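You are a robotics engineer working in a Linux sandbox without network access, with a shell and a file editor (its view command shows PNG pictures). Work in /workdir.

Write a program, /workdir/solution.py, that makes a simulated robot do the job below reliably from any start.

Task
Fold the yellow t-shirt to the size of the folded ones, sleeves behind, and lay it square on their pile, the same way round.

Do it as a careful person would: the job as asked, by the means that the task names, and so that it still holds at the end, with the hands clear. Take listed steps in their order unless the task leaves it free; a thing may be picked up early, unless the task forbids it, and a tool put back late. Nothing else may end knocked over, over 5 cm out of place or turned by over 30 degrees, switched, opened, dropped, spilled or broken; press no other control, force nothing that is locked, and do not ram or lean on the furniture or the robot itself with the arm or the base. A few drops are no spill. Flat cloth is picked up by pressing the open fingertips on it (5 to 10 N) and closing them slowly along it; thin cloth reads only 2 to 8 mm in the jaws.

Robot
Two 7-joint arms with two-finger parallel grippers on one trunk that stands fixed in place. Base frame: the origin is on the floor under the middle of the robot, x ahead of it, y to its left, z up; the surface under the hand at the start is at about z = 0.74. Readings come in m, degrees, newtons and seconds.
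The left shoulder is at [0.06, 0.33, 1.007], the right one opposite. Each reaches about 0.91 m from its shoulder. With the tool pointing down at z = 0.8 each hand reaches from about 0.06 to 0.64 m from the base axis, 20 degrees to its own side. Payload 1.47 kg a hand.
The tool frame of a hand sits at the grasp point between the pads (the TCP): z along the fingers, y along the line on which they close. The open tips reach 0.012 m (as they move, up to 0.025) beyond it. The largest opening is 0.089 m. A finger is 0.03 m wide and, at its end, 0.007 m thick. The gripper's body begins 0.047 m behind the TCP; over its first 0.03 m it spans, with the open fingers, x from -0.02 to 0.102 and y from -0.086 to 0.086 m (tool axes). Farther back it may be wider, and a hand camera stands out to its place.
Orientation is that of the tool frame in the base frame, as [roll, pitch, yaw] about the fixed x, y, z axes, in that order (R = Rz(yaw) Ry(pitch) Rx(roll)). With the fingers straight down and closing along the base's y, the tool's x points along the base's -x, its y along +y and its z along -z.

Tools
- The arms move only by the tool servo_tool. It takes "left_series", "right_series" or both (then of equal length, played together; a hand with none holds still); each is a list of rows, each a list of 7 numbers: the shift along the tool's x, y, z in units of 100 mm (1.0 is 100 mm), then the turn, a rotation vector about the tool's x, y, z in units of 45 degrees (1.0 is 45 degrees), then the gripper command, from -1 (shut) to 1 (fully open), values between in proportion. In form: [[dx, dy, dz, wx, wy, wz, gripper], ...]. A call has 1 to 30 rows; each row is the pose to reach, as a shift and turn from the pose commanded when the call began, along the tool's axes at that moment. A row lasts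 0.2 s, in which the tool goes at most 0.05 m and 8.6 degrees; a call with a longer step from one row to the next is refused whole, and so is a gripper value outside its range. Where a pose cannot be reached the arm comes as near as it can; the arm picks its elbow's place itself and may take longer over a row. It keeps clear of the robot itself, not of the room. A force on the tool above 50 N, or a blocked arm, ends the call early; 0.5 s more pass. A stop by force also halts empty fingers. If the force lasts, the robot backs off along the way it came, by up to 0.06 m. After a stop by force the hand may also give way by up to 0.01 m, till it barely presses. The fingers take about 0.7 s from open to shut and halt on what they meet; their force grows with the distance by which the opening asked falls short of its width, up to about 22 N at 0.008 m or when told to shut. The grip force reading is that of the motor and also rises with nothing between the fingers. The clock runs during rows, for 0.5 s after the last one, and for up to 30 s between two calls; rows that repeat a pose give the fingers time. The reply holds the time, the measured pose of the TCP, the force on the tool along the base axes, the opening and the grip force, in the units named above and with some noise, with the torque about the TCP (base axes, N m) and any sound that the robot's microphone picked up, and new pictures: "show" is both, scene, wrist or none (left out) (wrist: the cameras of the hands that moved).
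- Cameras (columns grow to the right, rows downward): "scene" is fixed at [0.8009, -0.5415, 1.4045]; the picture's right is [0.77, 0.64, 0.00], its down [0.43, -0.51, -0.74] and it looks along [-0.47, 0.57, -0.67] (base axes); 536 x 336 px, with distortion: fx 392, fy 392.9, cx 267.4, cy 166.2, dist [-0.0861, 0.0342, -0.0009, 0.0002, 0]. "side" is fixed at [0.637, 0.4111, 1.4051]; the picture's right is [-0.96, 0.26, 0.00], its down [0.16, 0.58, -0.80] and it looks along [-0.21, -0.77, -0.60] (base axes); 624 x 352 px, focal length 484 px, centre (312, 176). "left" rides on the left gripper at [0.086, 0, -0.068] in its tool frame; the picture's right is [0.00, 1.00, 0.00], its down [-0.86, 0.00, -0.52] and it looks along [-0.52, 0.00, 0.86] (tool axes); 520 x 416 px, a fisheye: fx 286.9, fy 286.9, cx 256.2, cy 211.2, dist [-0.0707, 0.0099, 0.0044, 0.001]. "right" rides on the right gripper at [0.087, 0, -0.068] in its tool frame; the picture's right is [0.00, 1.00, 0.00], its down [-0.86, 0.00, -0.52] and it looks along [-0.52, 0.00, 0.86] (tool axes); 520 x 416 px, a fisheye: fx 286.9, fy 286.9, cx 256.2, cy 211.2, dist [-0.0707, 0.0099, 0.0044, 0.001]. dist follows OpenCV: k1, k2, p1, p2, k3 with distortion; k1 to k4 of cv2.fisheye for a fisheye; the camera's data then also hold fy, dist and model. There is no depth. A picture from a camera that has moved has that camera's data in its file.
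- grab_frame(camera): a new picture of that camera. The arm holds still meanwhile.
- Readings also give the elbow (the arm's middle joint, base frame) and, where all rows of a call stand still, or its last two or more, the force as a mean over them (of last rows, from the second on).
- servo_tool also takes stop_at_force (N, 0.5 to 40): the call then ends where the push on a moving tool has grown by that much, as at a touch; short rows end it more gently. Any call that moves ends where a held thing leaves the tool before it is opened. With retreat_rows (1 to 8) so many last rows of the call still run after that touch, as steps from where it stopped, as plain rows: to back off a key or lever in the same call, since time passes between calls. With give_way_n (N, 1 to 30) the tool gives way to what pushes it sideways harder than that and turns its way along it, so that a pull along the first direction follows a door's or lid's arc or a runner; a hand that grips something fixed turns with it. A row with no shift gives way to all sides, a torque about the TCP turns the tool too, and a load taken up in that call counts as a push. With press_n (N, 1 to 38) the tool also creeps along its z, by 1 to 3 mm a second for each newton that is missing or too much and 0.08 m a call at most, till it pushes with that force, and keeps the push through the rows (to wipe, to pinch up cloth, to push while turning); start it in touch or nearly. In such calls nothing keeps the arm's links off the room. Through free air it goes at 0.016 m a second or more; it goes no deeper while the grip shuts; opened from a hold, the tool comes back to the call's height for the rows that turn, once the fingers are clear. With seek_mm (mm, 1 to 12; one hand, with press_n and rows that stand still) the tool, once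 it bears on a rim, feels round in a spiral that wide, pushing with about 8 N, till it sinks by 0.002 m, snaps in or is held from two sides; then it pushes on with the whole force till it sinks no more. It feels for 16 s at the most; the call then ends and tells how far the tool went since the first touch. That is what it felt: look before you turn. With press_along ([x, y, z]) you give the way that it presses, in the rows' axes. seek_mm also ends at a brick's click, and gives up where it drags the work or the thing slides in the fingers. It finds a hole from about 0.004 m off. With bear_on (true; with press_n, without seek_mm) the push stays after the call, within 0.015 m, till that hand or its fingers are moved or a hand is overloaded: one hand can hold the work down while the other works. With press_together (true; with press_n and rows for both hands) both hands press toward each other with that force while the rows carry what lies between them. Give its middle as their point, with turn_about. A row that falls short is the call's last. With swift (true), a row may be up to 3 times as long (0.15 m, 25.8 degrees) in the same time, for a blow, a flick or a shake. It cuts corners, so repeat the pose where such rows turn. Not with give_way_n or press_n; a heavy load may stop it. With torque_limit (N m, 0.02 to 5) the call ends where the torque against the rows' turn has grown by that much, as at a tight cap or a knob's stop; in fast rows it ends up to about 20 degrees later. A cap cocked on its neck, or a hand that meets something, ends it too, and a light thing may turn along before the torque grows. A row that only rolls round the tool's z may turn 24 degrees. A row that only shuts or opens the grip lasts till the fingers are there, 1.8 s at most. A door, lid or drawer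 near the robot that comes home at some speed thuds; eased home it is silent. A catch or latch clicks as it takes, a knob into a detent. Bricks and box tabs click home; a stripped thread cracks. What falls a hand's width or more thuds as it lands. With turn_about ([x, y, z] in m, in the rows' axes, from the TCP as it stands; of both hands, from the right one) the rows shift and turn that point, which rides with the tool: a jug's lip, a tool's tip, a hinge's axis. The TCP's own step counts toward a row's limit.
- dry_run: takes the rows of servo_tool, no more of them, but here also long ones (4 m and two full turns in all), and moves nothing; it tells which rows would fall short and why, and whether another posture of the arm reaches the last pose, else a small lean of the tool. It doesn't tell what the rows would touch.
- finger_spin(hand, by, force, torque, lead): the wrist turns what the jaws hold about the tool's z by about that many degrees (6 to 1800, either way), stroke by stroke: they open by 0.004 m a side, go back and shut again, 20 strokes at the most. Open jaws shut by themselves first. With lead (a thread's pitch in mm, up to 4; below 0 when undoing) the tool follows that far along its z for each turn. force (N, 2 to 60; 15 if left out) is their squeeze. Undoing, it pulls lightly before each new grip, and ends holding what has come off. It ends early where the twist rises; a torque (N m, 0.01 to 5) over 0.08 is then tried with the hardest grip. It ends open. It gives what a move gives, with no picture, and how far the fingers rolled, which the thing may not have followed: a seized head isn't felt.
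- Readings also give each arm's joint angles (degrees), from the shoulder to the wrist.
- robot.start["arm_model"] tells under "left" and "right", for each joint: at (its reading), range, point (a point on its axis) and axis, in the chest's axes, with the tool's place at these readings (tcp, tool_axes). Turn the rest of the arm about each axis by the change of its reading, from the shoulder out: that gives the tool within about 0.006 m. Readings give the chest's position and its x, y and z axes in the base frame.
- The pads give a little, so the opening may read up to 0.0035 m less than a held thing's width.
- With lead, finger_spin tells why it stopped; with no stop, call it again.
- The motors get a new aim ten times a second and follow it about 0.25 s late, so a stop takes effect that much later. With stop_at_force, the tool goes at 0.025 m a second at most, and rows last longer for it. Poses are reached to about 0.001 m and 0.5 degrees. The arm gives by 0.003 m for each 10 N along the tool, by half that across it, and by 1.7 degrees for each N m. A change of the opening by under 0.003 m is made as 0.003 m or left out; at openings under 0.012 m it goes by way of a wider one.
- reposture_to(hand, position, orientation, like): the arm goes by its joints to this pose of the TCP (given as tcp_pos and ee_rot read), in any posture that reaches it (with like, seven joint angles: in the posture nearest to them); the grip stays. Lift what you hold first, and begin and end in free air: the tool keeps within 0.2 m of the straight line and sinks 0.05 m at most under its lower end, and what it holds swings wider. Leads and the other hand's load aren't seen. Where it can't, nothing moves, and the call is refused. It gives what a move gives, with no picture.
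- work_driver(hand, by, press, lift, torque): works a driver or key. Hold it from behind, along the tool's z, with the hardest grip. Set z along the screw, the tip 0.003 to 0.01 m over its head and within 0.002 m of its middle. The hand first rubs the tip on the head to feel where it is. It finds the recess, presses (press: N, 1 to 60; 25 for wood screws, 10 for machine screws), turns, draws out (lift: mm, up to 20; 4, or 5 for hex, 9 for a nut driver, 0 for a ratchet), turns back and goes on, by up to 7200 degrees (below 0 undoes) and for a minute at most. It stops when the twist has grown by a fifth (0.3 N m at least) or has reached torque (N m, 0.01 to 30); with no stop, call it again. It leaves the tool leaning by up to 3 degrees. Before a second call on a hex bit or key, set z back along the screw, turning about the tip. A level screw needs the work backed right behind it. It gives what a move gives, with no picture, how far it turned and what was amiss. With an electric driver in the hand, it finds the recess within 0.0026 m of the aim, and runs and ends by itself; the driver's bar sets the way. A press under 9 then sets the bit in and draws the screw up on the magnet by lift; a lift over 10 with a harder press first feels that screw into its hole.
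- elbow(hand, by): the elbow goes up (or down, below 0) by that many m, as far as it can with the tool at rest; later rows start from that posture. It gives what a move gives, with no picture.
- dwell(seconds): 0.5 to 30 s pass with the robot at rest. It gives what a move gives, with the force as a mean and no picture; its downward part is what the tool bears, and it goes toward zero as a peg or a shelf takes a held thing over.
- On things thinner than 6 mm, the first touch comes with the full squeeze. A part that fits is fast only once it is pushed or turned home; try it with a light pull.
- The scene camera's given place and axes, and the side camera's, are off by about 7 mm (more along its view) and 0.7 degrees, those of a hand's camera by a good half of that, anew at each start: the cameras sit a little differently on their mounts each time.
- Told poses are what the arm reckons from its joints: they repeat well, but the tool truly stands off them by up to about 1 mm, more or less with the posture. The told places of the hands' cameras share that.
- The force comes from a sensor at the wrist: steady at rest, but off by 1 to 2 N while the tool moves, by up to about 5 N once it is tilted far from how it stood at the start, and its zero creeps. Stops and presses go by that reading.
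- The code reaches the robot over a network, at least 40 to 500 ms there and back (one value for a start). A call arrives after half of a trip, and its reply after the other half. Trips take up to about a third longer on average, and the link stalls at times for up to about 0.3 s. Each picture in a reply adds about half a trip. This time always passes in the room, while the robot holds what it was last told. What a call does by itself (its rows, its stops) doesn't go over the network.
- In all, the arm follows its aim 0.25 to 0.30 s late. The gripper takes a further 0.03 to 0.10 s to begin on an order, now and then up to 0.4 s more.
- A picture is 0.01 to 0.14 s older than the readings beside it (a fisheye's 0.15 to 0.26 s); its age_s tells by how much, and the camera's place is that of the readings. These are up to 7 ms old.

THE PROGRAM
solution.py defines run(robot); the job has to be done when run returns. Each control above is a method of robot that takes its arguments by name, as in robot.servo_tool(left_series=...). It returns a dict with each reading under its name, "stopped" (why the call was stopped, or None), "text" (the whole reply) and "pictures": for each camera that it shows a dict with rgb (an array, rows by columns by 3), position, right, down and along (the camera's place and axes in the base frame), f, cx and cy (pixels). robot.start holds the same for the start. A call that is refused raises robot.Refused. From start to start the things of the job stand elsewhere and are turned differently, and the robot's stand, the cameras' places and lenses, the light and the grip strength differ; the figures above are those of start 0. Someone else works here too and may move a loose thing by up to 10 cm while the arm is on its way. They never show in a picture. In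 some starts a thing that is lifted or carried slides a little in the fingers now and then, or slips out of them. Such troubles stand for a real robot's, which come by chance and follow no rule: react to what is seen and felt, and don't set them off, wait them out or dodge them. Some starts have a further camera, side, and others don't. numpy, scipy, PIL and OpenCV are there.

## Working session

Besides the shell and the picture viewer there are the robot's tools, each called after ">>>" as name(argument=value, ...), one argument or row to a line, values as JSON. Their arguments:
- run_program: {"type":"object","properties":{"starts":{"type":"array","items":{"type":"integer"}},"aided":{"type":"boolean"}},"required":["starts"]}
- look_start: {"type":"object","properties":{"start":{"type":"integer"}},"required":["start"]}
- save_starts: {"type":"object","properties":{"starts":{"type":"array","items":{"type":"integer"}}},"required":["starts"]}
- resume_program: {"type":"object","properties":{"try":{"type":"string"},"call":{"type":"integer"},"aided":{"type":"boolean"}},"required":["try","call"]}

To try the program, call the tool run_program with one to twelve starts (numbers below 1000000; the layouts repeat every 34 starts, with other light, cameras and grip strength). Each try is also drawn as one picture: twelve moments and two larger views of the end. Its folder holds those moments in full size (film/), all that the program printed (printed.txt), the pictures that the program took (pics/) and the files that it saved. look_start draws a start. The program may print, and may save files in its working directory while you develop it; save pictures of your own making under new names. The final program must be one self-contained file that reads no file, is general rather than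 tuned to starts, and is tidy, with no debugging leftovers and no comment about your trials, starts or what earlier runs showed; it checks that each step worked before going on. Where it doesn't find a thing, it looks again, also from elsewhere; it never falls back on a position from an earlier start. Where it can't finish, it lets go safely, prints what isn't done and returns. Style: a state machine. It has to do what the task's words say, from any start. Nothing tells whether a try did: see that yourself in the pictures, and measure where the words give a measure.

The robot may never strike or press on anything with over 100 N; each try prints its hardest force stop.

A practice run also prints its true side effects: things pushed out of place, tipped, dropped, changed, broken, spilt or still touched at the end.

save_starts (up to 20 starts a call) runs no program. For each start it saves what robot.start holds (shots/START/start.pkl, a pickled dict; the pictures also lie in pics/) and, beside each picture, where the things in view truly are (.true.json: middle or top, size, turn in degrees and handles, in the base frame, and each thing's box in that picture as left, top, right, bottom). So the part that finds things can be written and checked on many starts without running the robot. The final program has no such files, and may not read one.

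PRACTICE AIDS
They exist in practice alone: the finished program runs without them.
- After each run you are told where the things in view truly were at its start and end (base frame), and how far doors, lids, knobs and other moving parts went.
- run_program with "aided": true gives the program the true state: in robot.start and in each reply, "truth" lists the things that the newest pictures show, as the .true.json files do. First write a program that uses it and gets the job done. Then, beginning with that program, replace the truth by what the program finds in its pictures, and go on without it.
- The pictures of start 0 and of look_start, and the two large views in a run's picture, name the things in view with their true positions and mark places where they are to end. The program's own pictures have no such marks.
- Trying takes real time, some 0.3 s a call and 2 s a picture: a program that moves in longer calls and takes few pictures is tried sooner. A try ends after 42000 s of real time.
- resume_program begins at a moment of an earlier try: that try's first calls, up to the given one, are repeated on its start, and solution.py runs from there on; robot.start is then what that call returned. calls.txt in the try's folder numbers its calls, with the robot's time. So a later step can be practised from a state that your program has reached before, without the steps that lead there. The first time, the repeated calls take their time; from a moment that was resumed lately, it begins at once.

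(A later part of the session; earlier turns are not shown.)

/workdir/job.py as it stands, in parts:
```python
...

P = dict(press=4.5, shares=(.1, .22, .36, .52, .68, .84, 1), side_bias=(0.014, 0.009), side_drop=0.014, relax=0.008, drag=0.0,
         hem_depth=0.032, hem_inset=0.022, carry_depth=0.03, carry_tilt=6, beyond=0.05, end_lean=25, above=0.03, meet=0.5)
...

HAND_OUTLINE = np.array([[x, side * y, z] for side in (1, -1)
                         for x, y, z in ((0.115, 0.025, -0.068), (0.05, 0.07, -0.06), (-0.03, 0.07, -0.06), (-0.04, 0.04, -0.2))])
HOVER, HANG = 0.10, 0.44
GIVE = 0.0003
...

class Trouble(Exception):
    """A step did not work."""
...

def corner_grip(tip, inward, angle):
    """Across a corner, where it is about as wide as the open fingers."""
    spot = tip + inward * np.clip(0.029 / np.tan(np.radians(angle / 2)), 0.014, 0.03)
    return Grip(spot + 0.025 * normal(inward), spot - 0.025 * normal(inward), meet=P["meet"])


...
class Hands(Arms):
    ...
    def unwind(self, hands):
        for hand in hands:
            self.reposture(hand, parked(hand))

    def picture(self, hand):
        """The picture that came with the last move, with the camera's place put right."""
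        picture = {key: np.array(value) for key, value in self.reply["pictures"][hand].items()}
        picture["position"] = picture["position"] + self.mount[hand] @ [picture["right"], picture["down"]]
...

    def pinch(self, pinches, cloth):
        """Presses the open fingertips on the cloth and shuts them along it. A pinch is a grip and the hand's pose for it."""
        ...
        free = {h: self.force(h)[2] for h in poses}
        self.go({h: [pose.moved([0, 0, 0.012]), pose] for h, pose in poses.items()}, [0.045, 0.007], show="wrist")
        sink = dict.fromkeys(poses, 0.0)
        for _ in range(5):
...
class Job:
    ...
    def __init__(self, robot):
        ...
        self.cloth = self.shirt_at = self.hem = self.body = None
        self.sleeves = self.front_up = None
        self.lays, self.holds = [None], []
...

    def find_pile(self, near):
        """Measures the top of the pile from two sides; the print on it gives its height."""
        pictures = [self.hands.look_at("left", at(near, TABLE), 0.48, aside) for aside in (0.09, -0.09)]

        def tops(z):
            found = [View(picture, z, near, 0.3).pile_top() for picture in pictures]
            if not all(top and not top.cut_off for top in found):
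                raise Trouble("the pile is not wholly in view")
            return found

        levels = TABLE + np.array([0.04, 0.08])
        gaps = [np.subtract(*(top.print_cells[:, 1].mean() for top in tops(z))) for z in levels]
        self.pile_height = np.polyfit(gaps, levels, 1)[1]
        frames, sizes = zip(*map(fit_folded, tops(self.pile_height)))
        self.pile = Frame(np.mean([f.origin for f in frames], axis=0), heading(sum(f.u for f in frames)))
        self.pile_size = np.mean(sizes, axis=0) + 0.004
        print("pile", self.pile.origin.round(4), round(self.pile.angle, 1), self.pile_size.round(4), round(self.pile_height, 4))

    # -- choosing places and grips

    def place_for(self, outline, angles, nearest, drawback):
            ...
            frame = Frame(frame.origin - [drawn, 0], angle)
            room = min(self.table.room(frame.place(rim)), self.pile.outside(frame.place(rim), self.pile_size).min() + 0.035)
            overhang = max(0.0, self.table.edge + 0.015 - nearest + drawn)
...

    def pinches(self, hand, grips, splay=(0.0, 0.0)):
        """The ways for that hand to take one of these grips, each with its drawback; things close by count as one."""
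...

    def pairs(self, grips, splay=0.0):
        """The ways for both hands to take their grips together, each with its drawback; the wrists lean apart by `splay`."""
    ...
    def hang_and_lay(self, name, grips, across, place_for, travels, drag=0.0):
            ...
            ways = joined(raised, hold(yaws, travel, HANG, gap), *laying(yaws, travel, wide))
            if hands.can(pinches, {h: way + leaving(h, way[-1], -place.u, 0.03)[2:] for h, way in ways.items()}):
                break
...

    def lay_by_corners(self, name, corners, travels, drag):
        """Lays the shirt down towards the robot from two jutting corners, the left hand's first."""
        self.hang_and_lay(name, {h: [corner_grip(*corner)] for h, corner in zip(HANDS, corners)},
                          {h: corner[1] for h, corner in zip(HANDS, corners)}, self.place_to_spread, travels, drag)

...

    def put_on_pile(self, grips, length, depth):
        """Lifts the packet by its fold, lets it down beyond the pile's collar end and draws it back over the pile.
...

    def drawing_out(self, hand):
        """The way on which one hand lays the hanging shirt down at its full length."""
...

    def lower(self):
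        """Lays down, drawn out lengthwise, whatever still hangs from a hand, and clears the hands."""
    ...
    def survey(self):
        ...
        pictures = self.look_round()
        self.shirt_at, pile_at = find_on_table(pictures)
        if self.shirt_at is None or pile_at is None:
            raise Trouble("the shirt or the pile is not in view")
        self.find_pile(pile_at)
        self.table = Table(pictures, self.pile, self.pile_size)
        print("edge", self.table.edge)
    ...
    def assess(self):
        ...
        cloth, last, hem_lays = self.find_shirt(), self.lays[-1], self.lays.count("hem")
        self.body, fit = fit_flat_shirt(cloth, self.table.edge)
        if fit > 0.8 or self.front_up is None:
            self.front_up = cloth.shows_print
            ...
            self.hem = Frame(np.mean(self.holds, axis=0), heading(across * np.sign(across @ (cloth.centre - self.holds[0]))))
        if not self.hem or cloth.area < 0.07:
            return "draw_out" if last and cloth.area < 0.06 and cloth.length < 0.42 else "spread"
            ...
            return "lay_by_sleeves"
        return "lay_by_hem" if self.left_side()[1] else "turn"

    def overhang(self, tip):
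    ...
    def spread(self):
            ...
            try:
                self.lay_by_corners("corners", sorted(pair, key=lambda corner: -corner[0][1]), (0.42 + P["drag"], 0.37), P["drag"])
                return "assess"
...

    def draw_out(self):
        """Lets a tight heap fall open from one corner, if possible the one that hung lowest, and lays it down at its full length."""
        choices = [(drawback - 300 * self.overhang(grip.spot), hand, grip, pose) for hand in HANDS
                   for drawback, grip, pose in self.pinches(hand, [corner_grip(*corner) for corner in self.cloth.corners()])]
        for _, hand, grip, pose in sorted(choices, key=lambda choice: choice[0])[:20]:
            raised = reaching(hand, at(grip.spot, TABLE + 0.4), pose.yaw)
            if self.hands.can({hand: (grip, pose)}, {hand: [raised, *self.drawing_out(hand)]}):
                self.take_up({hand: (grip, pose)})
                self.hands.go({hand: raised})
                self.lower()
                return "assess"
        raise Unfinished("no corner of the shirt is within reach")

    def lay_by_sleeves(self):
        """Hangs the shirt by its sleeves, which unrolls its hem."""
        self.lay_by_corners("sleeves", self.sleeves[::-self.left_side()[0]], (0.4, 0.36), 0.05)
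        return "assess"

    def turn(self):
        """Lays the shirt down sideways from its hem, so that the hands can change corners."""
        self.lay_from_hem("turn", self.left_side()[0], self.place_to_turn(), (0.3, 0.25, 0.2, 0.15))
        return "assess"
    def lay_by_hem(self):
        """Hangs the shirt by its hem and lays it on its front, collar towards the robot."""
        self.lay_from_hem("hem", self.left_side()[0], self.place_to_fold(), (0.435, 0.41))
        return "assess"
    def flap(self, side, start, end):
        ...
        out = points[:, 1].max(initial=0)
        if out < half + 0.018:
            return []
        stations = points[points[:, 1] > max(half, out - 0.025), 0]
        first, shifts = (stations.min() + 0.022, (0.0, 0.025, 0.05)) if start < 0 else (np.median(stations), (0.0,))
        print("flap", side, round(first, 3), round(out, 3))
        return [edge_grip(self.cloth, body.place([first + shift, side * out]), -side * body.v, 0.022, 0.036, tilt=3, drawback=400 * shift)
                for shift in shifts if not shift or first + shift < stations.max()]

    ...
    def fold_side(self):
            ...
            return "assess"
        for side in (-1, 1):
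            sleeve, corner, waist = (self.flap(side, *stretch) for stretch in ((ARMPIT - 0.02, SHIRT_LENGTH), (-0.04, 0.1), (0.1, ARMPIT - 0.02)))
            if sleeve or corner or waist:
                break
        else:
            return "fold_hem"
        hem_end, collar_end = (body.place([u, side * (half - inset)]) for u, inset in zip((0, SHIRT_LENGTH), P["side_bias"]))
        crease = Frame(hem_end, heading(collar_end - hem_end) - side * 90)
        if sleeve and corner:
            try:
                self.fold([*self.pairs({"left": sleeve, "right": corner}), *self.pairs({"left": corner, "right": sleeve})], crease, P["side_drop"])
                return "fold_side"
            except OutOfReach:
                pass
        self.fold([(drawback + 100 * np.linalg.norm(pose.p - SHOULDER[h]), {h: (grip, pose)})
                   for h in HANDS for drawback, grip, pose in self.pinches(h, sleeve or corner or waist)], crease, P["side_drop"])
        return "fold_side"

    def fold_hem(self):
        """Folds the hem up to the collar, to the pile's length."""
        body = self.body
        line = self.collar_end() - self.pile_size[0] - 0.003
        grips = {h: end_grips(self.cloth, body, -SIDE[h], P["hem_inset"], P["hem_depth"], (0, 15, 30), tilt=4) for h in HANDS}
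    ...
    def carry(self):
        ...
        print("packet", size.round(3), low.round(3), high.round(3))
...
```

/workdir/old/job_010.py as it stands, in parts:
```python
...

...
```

View /workdir/v/a.png

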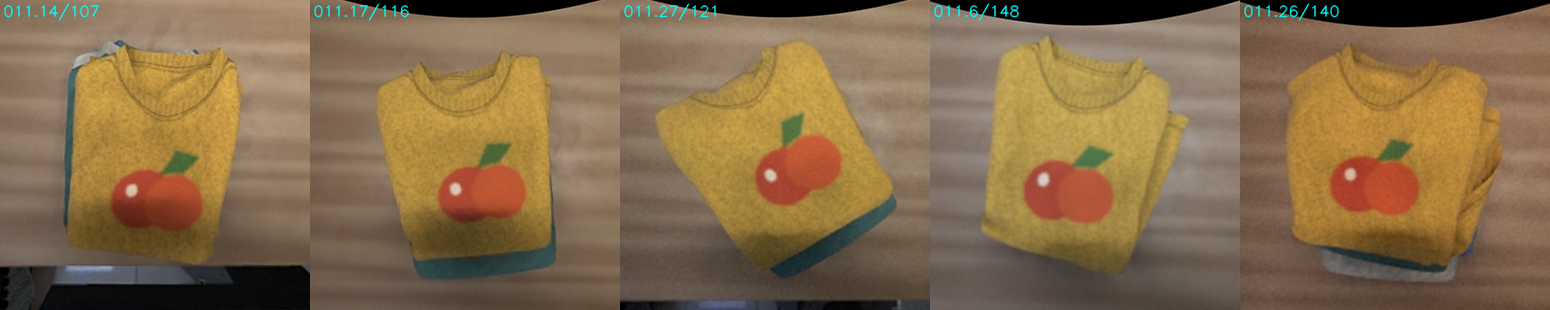

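View /workdir/v/b.png

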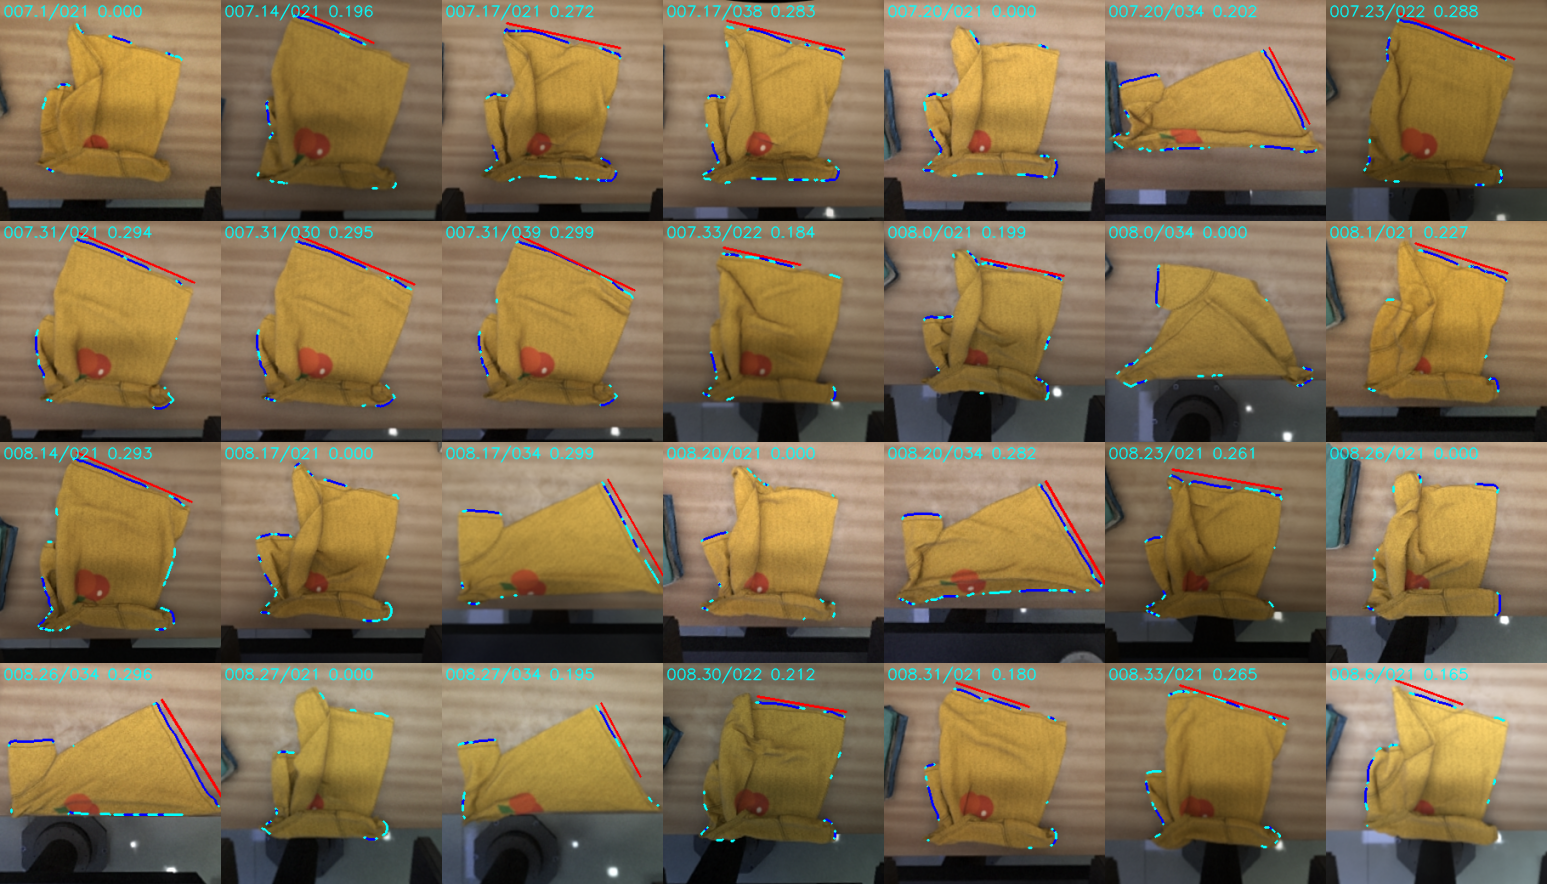

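```bash
cd /workdir && python3 - <<'E'
import re
s=open('job.py').read()
def rep(a,b,n=1):
    global s
    assert s.count(a)>=1,a
    if n==1: assert s.count(a)==1,(s.count(a),a)
    s=s.replace(a,b)
def between(a,b,new):
    global s
    i=s.index(a);j=s.index(b,i);s=s[:i]+new+s[j:]
between('P = dict(','# ----','''P = dict(press=4.5, shares=(.1, .22, .36, .52, .68, .84, 1), side_bias=(0.0135, 0.0095), side_drop=0.014, relax=0.008,
         hem_depth=0.032, hem_inset=0.022, carry_depth=0.03, carry_tilt=6, corner={-1: (0.0, 8), 1: (0.0, 8)}, least_far=0.02, redo=False)

''')
between('HAND_OUTLINE =','HOVER, HANG','')
rep('''class Trouble(Exception):''','''def hand_outline(pose):
    """Points round the hand in that pose, from the fingers' knuckles up to the wrist, with the camera."""
    fingers = [(x, pose.width / 2 + out, z) for x in (-0.018, 0.0, 0.018) for out, z in ((0.025, -0.008), (0.042, -0.035))]
    points = np.array(fingers + [(0.115, 0.025, -0.06), (0.05, 0.07, -0.06), (-0.03, 0.07, -0.06), (-0.04, 0.04, -0.2)])
    return pose.p + np.vstack([points, points * [1, -1, 1]]) @ pose.R.T


class Trouble(Exception):''')
rep('''def corner_grip(tip, inward, angle):
    """Across a corner, where it is about as wide as the open fingers."""
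    spot = tip + inward * np.clip(0.029 / np.tan(np.radians(angle / 2)), 0.014, 0.03)
    return Grip(spot + 0.025 * normal(inward), spot - 0.025 * normal(inward), meet=P["meet"])
''','''def flat_grip(spot, across, z=TABLE):
    """Both fingers come down on the cloth and meet at that spot."""
    return Grip(spot + 0.025 * across, spot - 0.025 * across, meet=0.5, z=z)


def corner_grip(tip, inward, angle):
    """Across a corner, where it is about as wide as the open fingers."""
    return flat_grip(tip + inward * np.clip(0.029 / np.tan(np.radians(angle / 2)), 0.014, 0.03), normal(inward))
''')
rep('''        for hand in hands:
            self.reposture(hand, parked(hand))
''','''        for hand in hands:
            try:
                self.reposture(hand, parked(hand))
            except self.robot.Refused:
                self.move({hand: parked(hand)})
''')
rep('''    def pinch(self, pinches, cloth):''','''    def feel(self, hand, pose):
        """The height at which the fingertips touch something, from above that pose down to the table."""
        self.travel({hand: pose.moved([0, 0, HOVER])})
        self.move({hand: pose.moved([0, 0, TABLE - pose.tip[2]])}, stop_at_force=4.0)
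        return self.pose[hand].tip[2]

    def pinch(self, pinches, cloth):''')
rep('''        self.go({h: [pose.moved([0, 0, 0.012]), pose] for h, pose in poses.items()}, [0.045, 0.007], show="wrist")
''','''        self.go({h: pose.moved([0, 0, 0.014]) for h, pose in poses.items()}, stop_at_force=10.0)
        self.go(poses, 0.0075, show="wrist")
''')
between('    def find_pile(self, near):','        frames, sizes =','''    def find_pile(self, near):
        """Measures the top of the pile from two sides, looking round for it if it is not wholly in view.
        The print on it gives its height; its rounded edges hide a little of its size."""
        def tops(z):
            return [View(picture, z, near, 0.3).pile_top() for picture in pictures]

        levels = TABLE + np.array([0.04, 0.08])
        for _ in range(3):
            if near is not None:
                pictures = [self.hands.look_at("left", at(near, TABLE), 0.48, aside) for aside in (0.09, -0.09)]
                seen = [tops(z) for z in levels]
                if all(top and not top.cut_off for pair in seen for top in pair):
                    break
            near = find_on_table(self.look_round())[1]
        else:
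            raise Unfinished("the pile is not in view")
        gaps = [np.subtract(*(top.print_cells[:, 1].mean() for top in pair)) for pair in seen]
        self.pile_height = np.polyfit(gaps, levels, 1)[1]
''')
rep('np.mean(sizes, axis=0) + 0.004','np.mean(sizes, axis=0) + [0.013, 0.009]')
rep('self.pile_size).min() + 0.035)','self.pile_size).min() + 0.012)')
between('    def pinches(self, hand','    def pairs(','''    def meets_pile(self, pose):
        points = hand_outline(pose)
        return np.any((points[:, 2] < self.pile_height + 0.012) & (self.pile.outside(points[:, :2], self.pile_size) < 0.008))

    def can(self, pinches, ways):
        """Whether the hands can make these pinches and then follow these ways, clear of the pile."""
        return all(pose and not self.meets_pile(pose) for way in ways.values() for pose in way) and self.hands.can(pinches, ways)

    def pinches(self, hand, grips, splay=(0.0, 0.0)):
        """The ways for that hand to take one of these grips, each with its drawback; things close by count as one."""
        return [(drawback + 4000 * max(0.0, 0.04 - self.table.room(hand_outline(pose)[:, :2])), grip, pose)
                for grip in grips for drawback, pose in grip.poses(hand, splay) if not self.meets_pile(pose)]

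    def singles(self, grips):
        """The ways for one hand to take one of these grips, each with its drawback."""
        return [(drawback + 100 * np.linalg.norm(pose.p - SHOULDER[h]), {h: (grip, pose)})
                for h in HANDS for drawback, grip, pose in self.pinches(h, grips)]

''')
rep('if hands.can(pinches','if self.can(pinches',0)
rep('''    def lay_by_corners(self, name, corners, travels, drag):''','''    def lay_by_corners(self, name, corners, travels):''')
rep('self.place_to_spread, travels, drag)','self.place_to_spread, travels, drag=0.05)')
rep('(0.42 + P["drag"], 0.37), P["drag"])','(0.47, 0.42, 0.37))')
rep('(0.4, 0.36), 0.05)','(0.4, 0.36))')
between('    def put_on_pile(','    def drawing_out(','''    def put_on_pile(self, choices, fold, length):
        """Lifts the packet by its fold, lets it down beyond the pile's collar end and draws it back over the pile.
        Where the hands do not reach that far, they swing it out."""
        hands, pile, top = self.hands, self.pile, self.pile_height
        end, beyond = 0.016 - self.pile_size[0] / 2, self.pile_size[0] / 2 + 0.035

        def hold(u, height):
            offsets = {h: -fold.local(grip.spot)[1] for h, (grip, _) in pinches.items()}
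            return {h: reaching(h, at(pile.place([u, offsets[h]]), top + height), pose.yaw + wrap(pile.angle - fold.angle - 180),
                                lean * pile.u - 150 * offsets[h] * pile.v) for h, (_, pose) in pinches.items()}

        def swung(back, height):
            return {h: reaching(h, at(pose.tip[:2] - pile.u * back, top + height), pose.yaw, pose.lean * (1 - 2.6 * back))
                    for h, pose in hold(far, length).items()}

        for (_, pinches), lean in itertools.product(sorted(choices, key=lambda choice: choice[0])[:6], (25, 5)):
            far = next((u for u in np.arange(beyond, P["least_far"], -0.005) if all(hold(u, length).values())), None)
            if far is None:
                continue
            lift = [{h: reaching(h, at(grip.spot + grip.inward * u, z), pose.yaw, pose.lean) for h, (grip, pose) in pinches.items()}
                    for u, z in ((0.005, TABLE + 0.04), (0.05, TABLE + 0.13), (0.1, top + length + 0.02))] + [hold(far, length)]
            swing = far < beyond - 0.045
            if swing:
                strokes = [(0.07, length), (0.14, length), (0.07, length), (0.0, length - 0.01), (0.005, 0.12), (0.03, 0.055)]
                down = [swung(*stroke) for stroke in strokes]
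            else:
                down = [hold(far, length - 0.03), hold((far + end) / 2, length / 2 - 0.015)]
            back = [hold(end + 0.025, 0.035), hold(end, 0.024)]
            if self.can(pinches, {h: way + leaving(h, way[-1], -pile.u, 0.04)[2:] for h, way in joined(*lift, *down, *back).items()}):
                break
        else:
            raise OutOfReach("the arms cannot carry the packet to the pile")
        print("carry", "".join(h[0] for h in pinches), round(far, 3), swing, lean)
        self.take_up(pinches)
        hands.go(joined(*lift), 0.035, hold=2, show="both")
        hands.expect_hold(pinches)
        self.shirt_at = pile.origin
        if "trials" in P:
            P["trials"](self, list(pinches), swung, length, lift[-1])
        hands.go(joined(*down, *back), [0.145 if swing else 0.03] * len(down) + [0.03] * len(back), 25, swift=True, show="both")
        hands.let_go(dict.fromkeys(pinches, -pile.u), 0.04)

''')
rep('''    def lower(self):''','''    def best_to_draw_out(self, choices):
        """The best of these choices of one pinch from which the shirt can be drawn out."""
        for _, pinches in sorted(choices, key=lambda choice: choice[0])[:20]:
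            if self.can(pinches, {h: [self.raised(h, pose), *self.drawing_out(h)] for h, (_, pose) in pinches.items()}):
                return pinches
        raise OutOfReach("the arms cannot take the shirt up")

    def lift_and_draw_out(self, pinches):
        self.take_up(pinches)
        self.hands.go({h: self.raised(h, pose) for h, (_, pose) in pinches.items()})
        self.lower()

    @staticmethod
    def raised(hand, pose):
        return reaching(hand, pose.tip + [0, 0, 0.4], pose.yaw)

    def lower(self):''')
between('        self.shirt_at, pile_at = find_on_table','        self.table = Table','''        self.shirt_at, pile_at = find_on_table(pictures)
        if self.shirt_at is None:
            raise Trouble("the yellow shirt is not in view")
        self.find_pile(pile_at)
''')
rep('''        self.body, fit = fit_flat_shirt(cloth, self.table.edge)
''','''        if np.mean(self.pile.outside(cloth.cells, self.pile_size) == 0) > 0.3:
            return "take_off"
        self.body, fit = fit_flat_shirt(cloth, self.table.edge)
''')
rep('if not self.hem or cloth.area < 0.07:','if not self.hem or cloth.area < 0.07 and last != "turn":')
rep('''        return "lay_by_hem" if self.left_side()[1] else "turn"
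''','''        return "lay_by_hem"
''')
between('    def draw_out(self):','    def lay_by_sleeves','''    def draw_out(self):
        """Lets a tight heap fall open from one corner, if possible the one that hung lowest, and lays it down at its full length."""
        choices = [(drawback - 300 * self.overhang(corner[0]), pinches)
                   for corner in self.cloth.corners() for drawback, pinches in self.singles([corner_grip(*corner)])]
        self.lift_and_draw_out(self.best_to_draw_out(choices))
        return "assess"

    def take_off(self):
        """Lifts the shirt off the pile and lays it on the table, to begin afresh."""
        cloth, pile = self.find_shirt(0.4, self.pile_height + 0.012), self.pile
        inside = np.minimum(cloth.depth(cloth.cells), (self.pile_size / 2 - np.abs(pile.local(cloth.cells))).min(axis=1))
        spots = cloth.cells[inside >= min(0.035, inside.max())]
        spot = spots[np.argmax(pile.local(spots).sum(axis=1))]
        grips = [flat_grip(spot, across, self.pile_height + 0.02) for across in (pile.u, pile.v)]
        (hand, (grip, pose)), = self.best_to_draw_out(self.singles(grips)).items()
        grip.z = self.hands.feel(hand, pose)
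        self.lays = [None]
        self.lift_and_draw_out({hand: (grip, grip.shut(pose, 0))})
        return "assess"

''')
rep('''        self.lay_from_hem("hem", self.left_side()[0], self.place_to_fold(), (0.435, 0.41))''','''        side, face_down = self.left_side()
        if not face_down:
            return "turn"
        self.lay_from_hem("hem", side, self.place_to_fold(), (0.435, 0.41))''')
rep('''(stations.min() + 0.022, (0.0, 0.025, 0.05))''','''(stations.min() + 0.022 + P["corner"][side][0], (0.0, 0.025, 0.05))''')
rep('''if not shift or first + shift < stations.max()]''','''if not shift or first + shift < stations.max() + P["corner"][side][0]]''')
rep('if out < half + 0.018:','if out < half + 0.016:')
between('''        for side in (-1, 1):
            sleeve, corner''','    def fold_hem','''        for side in (-1, 1):
            flaps = [self.flap(side, *stretch) for stretch in ((-0.04, 0.1), (ARMPIT - 0.02, SHIRT_LENGTH), (0.1, ARMPIT - 0.02))]
            if any(flaps):
                break
        else:
            return "fold_hem"
        hem_end, collar_end = (body.place([u, side * (half - inset)]) for u, inset in zip((0, SHIRT_LENGTH), P["side_bias"]))
        for grips, slant in zip(flaps, (P["corner"][side][1] if flaps[1] else 0, 0, 0)):
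            try:
                self.fold(self.singles(grips), Frame(hem_end, heading(collar_end - hem_end) - side * (90 - slant)), P["side_drop"])
                return "fold_side"
            except OutOfReach:
                continue
        raise OutOfReach("the arms cannot fold this side")

''')
rep('line = self.collar_end() - self.pile_size[0] - 0.003','line = self.collar_end() - self.pile_size[0] + 0.006')
s=s[:s.index('''        if np.abs(size - self.pile_size).max() > P.pop''')]+'''        if np.abs(size - self.pile_size).max() > 0.04:
            return "draw_out"
        fold, depth = Frame(self.body.place([low[0], (low[1] + high[1]) / 2]), self.body.angle), P["carry_depth"]
        try:
            if P.get("one_hand"):
                raise OutOfReach()
            corners = {h: end_grips(self.cloth, fold, -SIDE[h], 0.022, depth, [0], tilt=P["carry_tilt"]) for h in HANDS}
            self.put_on_pile(self.pairs(corners, 10), fold, size[0])
        except OutOfReach:
            middle = edge_grip(self.cloth, fold.origin, fold.u, depth, depth + 0.018, tilt=P["carry_tilt"])
            self.put_on_pile(self.singles([middle]), fold, size[0])
        return "check"

    def check(self):
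        """Measures the shirt against the pile."""
        cloth = self.find_shirt(0.33, self.pile_height + 0.012)
        low, high = cloth.box(self.pile)
        print("result", (low + self.pile_size / 2).round(3), (high - self.pile_size / 2).round(3), cloth.shows_print and (round(wrap(fit_folded(cloth)[0].angle - self.pile.angle), 1), fit_folded(cloth)[1].round(3)))
        self.hands.travel({}, show="both")
        return "take_off" if P.pop("redo", False) else None

    def recover(self):
        """Lays down what the hands still hold, parks them and goes back to where the job can be taken up again."""
        self.lower()
        self.hands.unwind(HANDS)
        return self.resume


TRIES = {"survey": 3, "assess": 25, "spread": 12, "draw_out": 8, "take_off": 5, "lay_by_sleeves": 8, "turn": 10, "lay_by_hem": 20,
         "fold_side": 30, "fold_hem": 6, "carry": 6, "check": 4, "recover": 12}
OUT_OF_REACH = {"lay_by_sleeves": "lay_by_hem", "turn": "spread", "lay_by_hem": "spread", "fold_side": "draw_out",
                "fold_hem": "draw_out", "carry": "draw_out", "draw_out": "assess", "take_off": "draw_out"}
AFTER_TROUBLE = {"survey": "survey", "fold_side": "fold_side", "fold_hem": "fold_side", "carry": "carry", "check": "check"}


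def run(robot):
    job, state, visits = Job(robot), "survey", dict.fromkeys(TRIES, 0)
    try:
        while state:
            visits[state] += 1
            if visits[state] > TRIES[state]:
                raise Unfinished(f"the step {state} did not work")
            print("STATE", state)
            try:
                state = getattr(job, state)()
            except OutOfReach as trouble:
                print(f"TROUBLE {state}: {trouble}")
                state = OUT_OF_REACH[state]
            except (Trouble, robot.Refused) as trouble:
                print(f"TROUBLE {state}: {trouble}")
                state, job.resume = "recover", AFTER_TROUBLE.get(state, "assess")
    except Unfinished as reason:
        job.recover()
        print(f"The shirt is not folded on the pile: {reason}.")
'''
rep('self.sleeves = self.front_up = None','self.sleeves = self.front_up = self.resume = None')
open('job.py','w').write(s)
E
cat > tools/trials.py <<'E'
"carry experiments with the packet held: logs where hem corners and neck are, relative to the hands"
import numpy as np,job,dev
from core import *
def report(J,hs,name):
    r=J.hands.robot
    if not r.truth: return
    t=r.shirt;f=lambda p:np.r_[J.pile.local(np.array(p[:2]))[0]-u,p[2]-J.pile_height].round(3).tolist()
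    u=np.mean([J.pile.local(J.hands.pose[h].tip[:2])[0] for h in hs]);hem=sorted(t['own_corners'][:2],key=lambda p:-J.pile.local(np.array(p[:2]))[1])
    dev.print('note',name,'u',round(u,3),'hemL',f(hem[0]),'hemR',f(hem[1]),'neck',f(t['neck']))
def swings(H):
    end=[(0,H-.01),(.005,.12),(.03,.055)];pump=lambda a:[(a/2,H),(a,H),(a/2,H)]
    return {'D':pump(.14)+end,'D2':pump(.14)+[(0,H)]+pump(.14)+end,'D3':(pump(.14)+[(0,H)])*2+pump(.14)+end,
     'W2':pump(.2)+[(0,H)]+pump(.2)+end,'Q2':pump(.14)+[(0,H)]+pump(.14)+[(0,H-.03),(.02,.06)],
     'S2':[(.14,H),(.14,H),(0,H),(0,H),(.14,H),(.14,H),(0,H),(0,H-.03),(.02,.06)],
     'S1':[(.14,H),(.14,H),(0,H),(0,H-.03),(.02,.06)],
     'U2':pump(.14)+[(0,H)]+[(.07,H),(.14,H),(.07,H-.01),(0,H+.04),(.005,.15),(.03,.055)]}
def make(names):
    def trials(J,hs,swung,H,start):
        A=J.hands;report(J,hs,'start')
        for name in names:
            rows=[swung(*r) for r in swings(H)[name]]
            if not all(all(r.values()) for r in rows): dev.print('note',name,'no rows');continue
            t=A.reply['clock'];n=len(A.fill(joined(*rows),.145,25)['left'])
            ok=A.move(joined(*rows),.145,25,swift=True,show='scene')
            report(J,hs,f"{name} rows {n} t {A.reply['clock']-t:.2f} {ok}")
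            A.go(start,.048,hold=3);A.expect_hold(hs)
    return trials
def observe(J,hs,*a): report(J,hs,'start')
E
cat > solution.py <<'E'
import sys;sys.path[:0]=['/workdir','/workdir/tools']
import job,dev
def run(robot): dev.drive(job.run,robot,125)
E
time MOCK_ROLLED=0 bash tools/mockall.sh
```

```text
0 turned 237;1 turned 236;2 turned 236;3 turned 235;4 turned 236;5 turned 235;6 turned 236;7 turned 236;8 turned 236;9 turned 235;10 turned 236;11 turned 234;12 turned 235;13 turned 235;14 turned 234;15 turned 235;16 turned 236;17 turned 241;18 turned 235;19 turned 236;20 turned 236;21 turned 235;22 turned 235;23 turned 234;24 turned 236;25 turned 235;26 turned 238;27 turned 235;28 turned 236;29 turned 236;30 turned 236;31 turned 236;32 turned 235;33 turned 235;

start 0 lay corners [ 0.409 -0.12 ] 0.0 0.47 L: 90,R: -270 lay sleeves [ 0.409 -0.14 ] 0.0 0.4 L: 270,R: -270 TROUBLE lay_by_sleeves: stopped: the force on the tool changed lay sleeves [ 0.409 -0.14 ] 0.0 0.4 L: 270,R: -270 TROUBLE lay_by_sleeves: stopped: the force on the tool changed lay sleeves [ 0.409 -0.14 ] 0.0 0.4 L: 270,R: -270 TROUBLE lay_by_sleeves: stopped: the force on the tool changed lay turn [ 0.564 -0
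start 1 lay corners [ 0.29 -0.13] 0.0 0.47 L: 90,R: -270 lay sleeves [ 0.29 -0.16] 0.0 0.4 L: 270,R: -270 TROUBLE lay_by_sleeves: stopped: the force on the tool changed lay sleeves [ 0.29 -0.16] 0.0 0.4 L: 270,R: -270 TROUBLE lay_by_sleeves: stopped: the force on the tool changed lay turn [ 0.48  -0.015] -90.0 0.3 L: 180,R: -180 lay hem [ 0.682 -0.17 ] 180.0 0.435 L: 90,R: -270 TROUBLE lay_by_hem: stopped: the force 
start 2 lay corners [ 0.357 -0.22 ] 0.0 0.47 L: 90,R: -270 lay turn [ 0.541 -0.075] -95.0 0.2 L: 175,R: -185 lay hem [ 0.714 -0.144] 195.0 0.435 L: 105,R: -255 TROUBLE lay_by_hem: stopped: the force on the tool changed lay hem [ 0.714 -0.144] 195.0 0.435 L: 105,R: -255 TROUBLE lay_by_hem: stopped: the force on the tool changed lay hem [ 0.714 -0.144] 195.0 0.435 L: 105,R: -255 TROUBLE lay_by_hem: stopped: the force o
start 3 lay corners [ 0.29 -0.01] 0.0 0.47 L: 90,R: -270 lay sleeves [ 0.29 -0.01] 0.0 0.4 L: 270,R: -270 TROUBLE lay_by_sleeves: stopped: the force on the tool changed lay sleeves [ 0.29 -0.01] 0.0 0.4 L: 270,R: -270 TROUBLE lay_by_sleeves: stopped: the force on the tool changed lay sleeves [ 0.29 -0.01] 0.0 0.4 L: 270,R: -270 TROUBLE lay_by_sleeves: stopped: the force on the tool changed lay turn [0.472 0.065] -85.
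start 4 lay corners [ 0.357 -0.14 ] 0.0 0.47 L: 90,R: -270 lay sleeves [ 0.357 -0.15 ] 0.0 0.4 L: 270,R: -270 TROUBLE lay_by_sleeves: stopped: the force on the tool changed lay turn [ 0.512 -0.025] -90.0 0.3 L: 180,R: -180 lay hem [ 0.732 -0.114] 195.0 0.435 L: 105,R: -255 TROUBLE lay_by_hem: stopped: the force on the tool changed lay hem [ 0.732 -0.114] 195.0 0.435 L: 105,R: -255 TROUBLE lay_by_hem: stopped: the for
start 5 lay corners [ 0.309 -0.08 ] 0.0 0.47 L: 270,R: -270 lay sleeves [ 0.309 -0.11 ] 0.0 0.4 L: 270,R: -270 TROUBLE lay_by_sleeves: stopped: the force on the tool changed lay sleeves [ 0.309 -0.11 ] 0.0 0.4 L: 270,R: -270 TROUBLE lay_by_sleeves: stopped: the force on the tool changed lay turn [ 0.48  -0.015] -90.0 0.3 L: 180,R: -180 lay hem [ 0.701 -0.14 ] 180.0 0.435 L: 90,R: -270 TROUBLE lay_by_hem: stopped: the
start 6 lay corners [ 0.409 -0.04 ] 0.0 0.47 L: 270,R: -270 lay turn [ 0.564 -0.015] -90.0 0.25 L: 180,R: -180 lay hem [ 0.765 -0.021] 185.0 0.435 L: 95,R: -265 TROUBLE lay_by_hem: stopped: the force on the tool changed lay hem [ 0.765 -0.021] 185.0 0.435 L: 95,R: -265 TROUBLE lay_by_hem: stopped: the force on the tool changed lay hem [ 0.765 -0.021] 185.0 0.435 L: 95,R: -265 TROUBLE lay_by_hem: stopped: the force on
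start 7 lay corners [ 0.309 -0.15 ] 0.0 0.47 L: 90,R: -270 lay turn [ 0.48  -0.025] -90.0 0.3 L: 180,R: -180 lay hem [ 0.682 -0.17 ] 180.0 0.435 L: 90,R: -270 TROUBLE lay_by_hem: stopped: the force on the tool changed lay hem [ 0.682 -0.17 ] 180.0 0.435 L: 90,R: -270 TROUBLE lay_by_hem: stopped: the force on the tool changed lay hem [ 0.682 -0.17 ] 180.0 0.435 L: 90,R: -270 TROUBLE lay_by_hem: stopped: the force on t
start 8 lay corners [ 0.29 -0.18] 0.0 0.47 L: 90,R: -270 lay sleeves [ 0.29 -0.19] 0.0 0.4 L: 270,R: -270 TROUBLE lay_by_sleeves: stopped: the force on the tool changed lay turn [ 0.509 -0.055] -95.0 0.25 L: 175,R: -185 lay hem [ 0.662 -0.2  ] 180.0 0.435 L: 90,R: -270 TROUBLE lay_by_hem: stopped: the force on the tool changed lay hem [ 0.662 -0.2  ] 180.0 0.435 L: 90,R: -270 TROUBLE lay_by_hem: stopped: the force on
start 9 lay corners [ 0.409 -0.06 ] 0.0 0.47 L: 270,R: -270 lay turn [ 0.564 -0.015] -90.0 0.25 L: 180,R: -180 lay hem [ 0.765 -0.033] 190.0 0.435 L: 100,R: -260 TROUBLE lay_by_hem: stopped: the force on the tool changed lay hem [ 0.765 -0.033] 190.0 0.435 L: 100,R: -260 TROUBLE lay_by_hem: stopped: the force on the tool changed lay hem [ 0.765 -0.033] 190.0 0.435 L: 100,R: -260 TROUBLE lay_by_hem: stopped: the force
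start 10 lay corners [ 0.309 -0.13 ] 0.0 0.47 L: 90,R: -270 lay sleeves [ 0.309 -0.16 ] 0.0 0.4 L: 270,R: -270 TROUBLE lay_by_sleeves: stopped: the force on the tool changed lay sleeves [ 0.309 -0.16 ] 0.0 0.4 L: 270,R: -270 TROUBLE lay_by_sleeves: stopped: the force on the tool changed lay turn [ 0.48  -0.015] -90.0 0.3 L: 180,R: -180 lay hem [ 0.688 -0.16 ] 180.0 0.435 L: 90,R: -270 TROUBLE lay_by_hem: stopped: the
start 11 lay corners [0.29 0.  ] 0.0 0.47 L: 270,R: -270 lay sleeves [0.29 0.  ] 0.0 0.4 L: 270,R: -270 TROUBLE lay_by_sleeves: stopped: the force on the tool changed lay turn [0.472 0.065] -85.0 0.3 L: 185,R: -175 lay hem [0.697 0.   ] 180.0 0.435 L: 90,R: -270 TROUBLE lay_by_hem: stopped: the force on the tool changed lay hem [0.697 0.   ] 180.0 0.435 L: 90,R: -270 TROUBLE lay_by_hem: stopped: the force on the tool
start 12 lay corners [ 0.357 -0.04 ] 0.0 0.47 L: 270,R: -270 lay turn [0.512 0.005] -90.0 0.3 L: 180,R: -180 lay hem [ 0.75  -0.061] 185.0 0.435 L: 95,R: -265 TROUBLE lay_by_hem: stopped: the force on the tool changed lay hem [ 0.75  -0.061] 185.0 0.435 L: 95,R: -265 TROUBLE lay_by_hem: stopped: the force on the tool changed lay hem [ 0.75  -0.061] 185.0 0.435 L: 95,R: -265 TROUBLE lay_by_hem: stopped: the force on t
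start 13 lay corners [ 0.357 -0.01 ] 0.0 0.47 L: 90,R: -270 lay turn [0.504 0.055] -85.0 0.3 L: 185,R: -175 lay hem [ 0.749 -0.03 ] 180.0 0.435 L: 90,R: -270 TROUBLE lay_by_hem: stopped: the force on the tool changed lay hem [ 0.749 -0.03 ] 180.0 0.435 L: 90,R: -270 TROUBLE lay_by_hem: stopped: the force on the tool changed lay hem [ 0.749 -0.03 ] 180.0 0.435 L: 90,R: -270 TROUBLE lay_by_hem: stopped: the force on th
start 14 lay corners [ 0.29 -0.03] 0.0 0.47 L: 270,R: -270 TROUBLE lay_by_sleeves: the arms cannot take the shirt up by these corners lay turn [0.472 0.065] -85.0 0.3 L: 185,R: -175 lay hem [ 0.697 -0.09 ] 180.0 0.435 L: 90,R: -270 TROUBLE lay_by_hem: stopped: the force on the tool changed lay hem [ 0.697 -0.09 ] 180.0 0.435 L: 90,R: -270 TROUBLE lay_by_hem: stopped: the force on the tool changed lay hem [ 0.697 -0.0
start 15 lay corners [ 0.29 -0.06] 0.0 0.47 L: 270,R: -270 lay turn [ 0.48  -0.015] -90.0 0.3 L: 180,R: -180 lay hem [ 0.697 -0.09 ] 180.0 0.435 L: 90,R: -270 TROUBLE lay_by_hem: stopped: the force on the tool changed lay hem [ 0.697 -0.09 ] 180.0 0.435 L: 90,R: -270 TROUBLE lay_by_hem: stopped: the force on the tool changed lay hem [ 0.697 -0.09 ] 180.0 0.435 L: 90,R: -270 TROUBLE lay_by_hem: stopped: the force on t
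start 16 lay corners [ 0.309 -0.19 ] 0.0 0.47 L: 90,R: -270 lay sleeves [ 0.309 -0.23 ] 0.0 0.4 L: 270,R: -270 TROUBLE lay_by_sleeves: stopped: the force on the tool changed lay sleeves [ 0.309 -0.23 ] 0.0 0.4 L: 270,R: -270 TROUBLE lay_by_sleeves: stopped: the force on the tool changed lay turn [ 0.509 -0.055] -95.0 0.25 L: 175,R: -185 lay hem [ 0.696 -0.163] 190.0 0.435 L: 100,R: -260 TROUBLE lay_by_hem: stopped: t
start 17 lay corners [0.29 0.  ] 0.0 0.47 L: 270,R: -270 lay turn [0.472 0.155] -85.0 0.3 L: 185,R: -175 lay hem [ 0.698 -0.001] 185.0 0.435 L: 95,R: -265 TROUBLE lay_by_hem: stopped: the force on the tool changed lay hem [ 0.698 -0.001] 185.0 0.435 L: 95,R: -265 TROUBLE lay_by_hem: stopped: the force on the tool changed lay hem [ 0.698 -0.001] 185.0 0.435 L: 95,R: -265 TROUBLE lay_by_hem: stopped: the force on the t
start 18 lay corners [0.29 0.  ] 0.0 0.47 L: 270,R: -270 lay sleeves [0.29 0.  ] 0.0 0.4 L: 270,R: -270 TROUBLE lay_by_sleeves: stopped: the force on the tool changed lay sleeves [0.29 0.  ] 0.0 0.4 L: 270,R: -270 TROUBLE lay_by_sleeves: stopped: the force on the tool changed lay sleeves [0.29 0.  ] 0.0 0.4 L: 270,R: -270 TROUBLE lay_by_sleeves: stopped: the force on the tool changed lay turn [ 0.48  -0.015] -90.0 0.
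start 19 lay corners [ 0.409 -0.02 ] 0.0 0.47 L: 270,R: -270 lay sleeves [ 0.409 -0.06 ] 0.0 0.4 L: 270,R: -270 TROUBLE lay_by_sleeves: stopped: the force on the tool changed lay turn [ 0.564 -0.015] -90.0 0.25 L: 180,R: -180 lay hem [ 0.765 -0.033] 190.0 0.435 L: 100,R: -260 TROUBLE lay_by_hem: stopped: the force on the tool changed lay hem [ 0.765 -0.033] 190.0 0.435 L: 100,R: -260 TROUBLE lay_by_hem: stopped: the 
start 20 lay corners [ 0.29 -0.09] 0.0 0.47 L: 90,R: -270 lay turn [ 0.48  -0.015] -90.0 0.3 L: 180,R: -180 lay hem [ 0.697 -0.14 ] 180.0 0.435 L: 90,R: -270 TROUBLE lay_by_hem: stopped: the force on the tool changed lay hem [ 0.697 -0.14 ] 180.0 0.435 L: 90,R: -270 TROUBLE lay_by_hem: stopped: the force on the tool changed lay hem [ 0.697 -0.14 ] 180.0 0.435 L: 90,R: -270 TROUBLE lay_by_hem: stopped: the force on th
start 21 lay corners [0.29 0.  ] 0.0 0.47 L: 270,R: -270 lay turn [ 0.48  -0.015] -90.0 0.3 L: 180,R: -180 lay hem [0.697 0.   ] 180.0 0.435 L: 90,R: -270 TROUBLE lay_by_hem: stopped: the force on the tool changed lay hem [0.697 0.   ] 180.0 0.435 L: 90,R: -270 TROUBLE lay_by_hem: stopped: the force on the tool changed lay hem [0.697 0.   ] 180.0 0.435 L: 90,R: -270 TROUBLE lay_by_hem: stopped: the force on the tool 
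start 22 lay corners [ 0.29 -0.08] 0.0 0.47 L: 90,R: -270 lay turn [0.472 0.025] -85.0 0.3 L: 185,R: -175 lay hem [ 0.697 -0.14 ] 180.0 0.435 L: 90,R: -270 TROUBLE lay_by_hem: stopped: the force on the tool changed lay hem [ 0.697 -0.14 ] 180.0 0.435 L: 90,R: -270 TROUBLE lay_by_hem: stopped: the force on the tool changed lay hem [ 0.697 -0.14 ] 180.0 0.435 L: 90,R: -270 TROUBLE lay_by_hem: stopped: the force on the 
start 23 lay corners [ 0.309 -0.06 ] 0.0 0.47 L: 270,R: -270 lay turn [0.472 0.095] -85.0 0.3 L: 185,R: -175 lay hem [ 0.702 -0.041] 185.0 0.435 L: 95,R: -265 TROUBLE lay_by_hem: stopped: the force on the tool changed lay hem [ 0.702 -0.041] 185.0 0.435 L: 95,R: -265 TROUBLE lay_by_hem: stopped: the force on the tool changed lay hem [ 0.702 -0.041] 185.0 0.435 L: 95,R: -265 TROUBLE lay_by_hem: stopped: the force on t
start 24 lay corners [ 0.409 -0.12 ] 0.0 0.47 L: 90,R: -270 lay turn [ 0.564 -0.015] -90.0 0.25 L: 180,R: -180 lay hem [ 0.762 -0.054] 195.0 0.435 L: 105,R: -255 TROUBLE lay_by_hem: stopped: the force on the tool changed lay hem [ 0.762 -0.054] 195.0 0.435 L: 105,R: -255 TROUBLE lay_by_hem: stopped: the force on the tool changed lay hem [ 0.762 -0.054] 195.0 0.435 L: 105,R: -255 TROUBLE lay_by_hem: stopped: the force
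start 25 lay corners [0.309 0.   ] 0.0 0.47 L: 270,R: -270 lay sleeves [0.309 0.   ] 0.0 0.4 L: 270,R: -270 TROUBLE lay_by_sleeves: stopped: the force on the tool changed lay sleeves [0.309 0.   ] 0.0 0.4 L: 270,R: -270 TROUBLE lay_by_sleeves: stopped: the force on the tool changed lay turn [ 0.48  -0.015] -90.0 0.3 L: 180,R: -180 lay hem [0.701 0.   ] 180.0 0.435 L: 90,R: -270 TROUBLE lay_by_hem: stopped: the force 
start 26 lay corners [ 0.357 -0.2  ] 0.0 0.47 L: 90,R: -270 lay sleeves [ 0.357 -0.24 ] 0.0 0.4 L: 270,R: -270 TROUBLE lay_by_sleeves: stopped: the force on the tool changed lay turn [ 0.541 -0.065] -95.0 0.2 L: 175,R: -185 lay hem [ 0.695 -0.174] 195.0 0.435 L: 105,R: -255 TROUBLE lay_by_hem: stopped: the force on the tool changed lay hem [ 0.695 -0.174] 195.0 0.435 L: 105,R: -255 TROUBLE lay_by_hem: stopped: the fo
start 27 lay corners [ 0.409 -0.19 ] 0.0 0.42 L: 270,R: -270 lay turn [ 0.564 -0.025] -90.0 0.25 L: 205,R: -180 lay hem [ 0.742 -0.094] 195.0 0.435 L: 105,R: -255 TROUBLE lay_by_hem: stopped: the force on the tool changed lay hem [ 0.742 -0.094] 195.0 0.435 L: 105,R: -255 TROUBLE lay_by_hem: stopped: the force on the tool changed lay hem [ 0.742 -0.094] 195.0 0.435 L: 105,R: -255 TROUBLE lay_by_hem: stopped: the forc
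start 28 lay corners [ 0.357 -0.11 ] 0.0 0.47 L: 90,R: -270 lay turn [ 0.512 -0.015] -90.0 0.3 L: 180,R: -180 lay hem [ 0.733 -0.103] 190.0 0.435 L: 100,R: -260 TROUBLE lay_by_hem: stopped: the force on the tool changed lay hem [ 0.733 -0.103] 190.0 0.435 L: 100,R: -260 TROUBLE lay_by_hem: stopped: the force on the tool changed lay hem [ 0.733 -0.103] 190.0 0.435 L: 100,R: -260 TROUBLE lay_by_hem: stopped: the force 
start 29 lay corners [ 0.309 -0.25 ] 0.0 0.47 L: 90,R: -270 lay sleeves [ 0.309 -0.28 ] 0.0 0.4 L: 270,R: -270 TROUBLE lay_by_sleeves: stopped: the force on the tool changed lay turn [ 0.48  -0.075] -90.0 0.25 L: 180,R: -180 lay hem [ 0.686 -0.184] 195.0 0.435 L: 105,R: -255 TROUBLE lay_by_hem: stopped: the force on the tool changed lay hem [ 0.686 -0.184] 195.0 0.435 L: 105,R: -255 TROUBLE lay_by_hem: stopped: the f
start 30 lay corners [ 0.309 -0.26 ] 0.0 0.47 L: 270,R: -90 lay sleeves [ 0.309 -0.27 ] 0.0 0.4 L: 270,R: -270 TROUBLE lay_by_sleeves: stopped: the force on the tool changed lay sleeves [ 0.309 -0.27 ] 0.0 0.4 L: 270,R: -270 TROUBLE lay_by_sleeves: stopped: the force on the tool changed lay turn [ 0.509 -0.105] -95.0 0.2 L: 175,R: -185 lay hem [ 0.658 -0.224] 195.0 0.435 L: 105,R: -255 TROUBLE lay_by_hem: stopped: th
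start 31 lay corners [ 0.29 -0.16] 0.0 0.47 L: 90,R: -270 lay turn [ 0.509 -0.035] -95.0 0.3 L: 175,R: -185 lay hem [ 0.655 -0.21 ] 180.0 0.435 L: 90,R: -270 TROUBLE lay_by_hem: stopped: the force on the tool changed lay hem [ 0.655 -0.21 ] 180.0 0.435 L: 90,R: -270 TROUBLE lay_by_hem: stopped: the force on the tool changed lay hem [ 0.655 -0.21 ] 180.0 0.435 L: 90,R: -270 TROUBLE lay_by_hem: stopped: the force on th
start 32 lay corners [0.357 0.   ] 0.0 0.47 L: 270,R: -270 lay turn [ 0.512 -0.015] -90.0 0.3 L: 180,R: -180 lay hem [0.749 0.   ] 180.0 0.435 L: 90,R: -270 TROUBLE lay_by_hem: stopped: the force on the tool changed lay hem [0.749 0.   ] 180.0 0.435 L: 90,R: -270 TROUBLE lay_by_hem: stopped: the force on the tool changed lay hem [0.749 0.   ] 180.0 0.435 L: 90,R: -270 TROUBLE lay_by_hem: stopped: the force on the too
start 33 lay corners [0.357 0.   ] 0.0 0.47 L: 270,R: -270 lay turn [ 0.512 -0.015] -90.0 0.3 L: 180,R: -180 lay hem [0.749 0.   ] 180.0 0.435 L: 90,R: -270 TROUBLE lay_by_hem: stopped: the force on the tool changed lay hem [0.749 0.   ] 180.0 0.435 L: 90,R: -270 TROUBLE lay_by_hem: stopped: the force on the tool changed lay hem [0.749 0.   ] 180.0 0.435 L: 90,R: -270 TROUBLE lay_by_hem: stopped: the force on the too
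real	3m36.297s
user	3m33.513s
sys	0m5.966s
```

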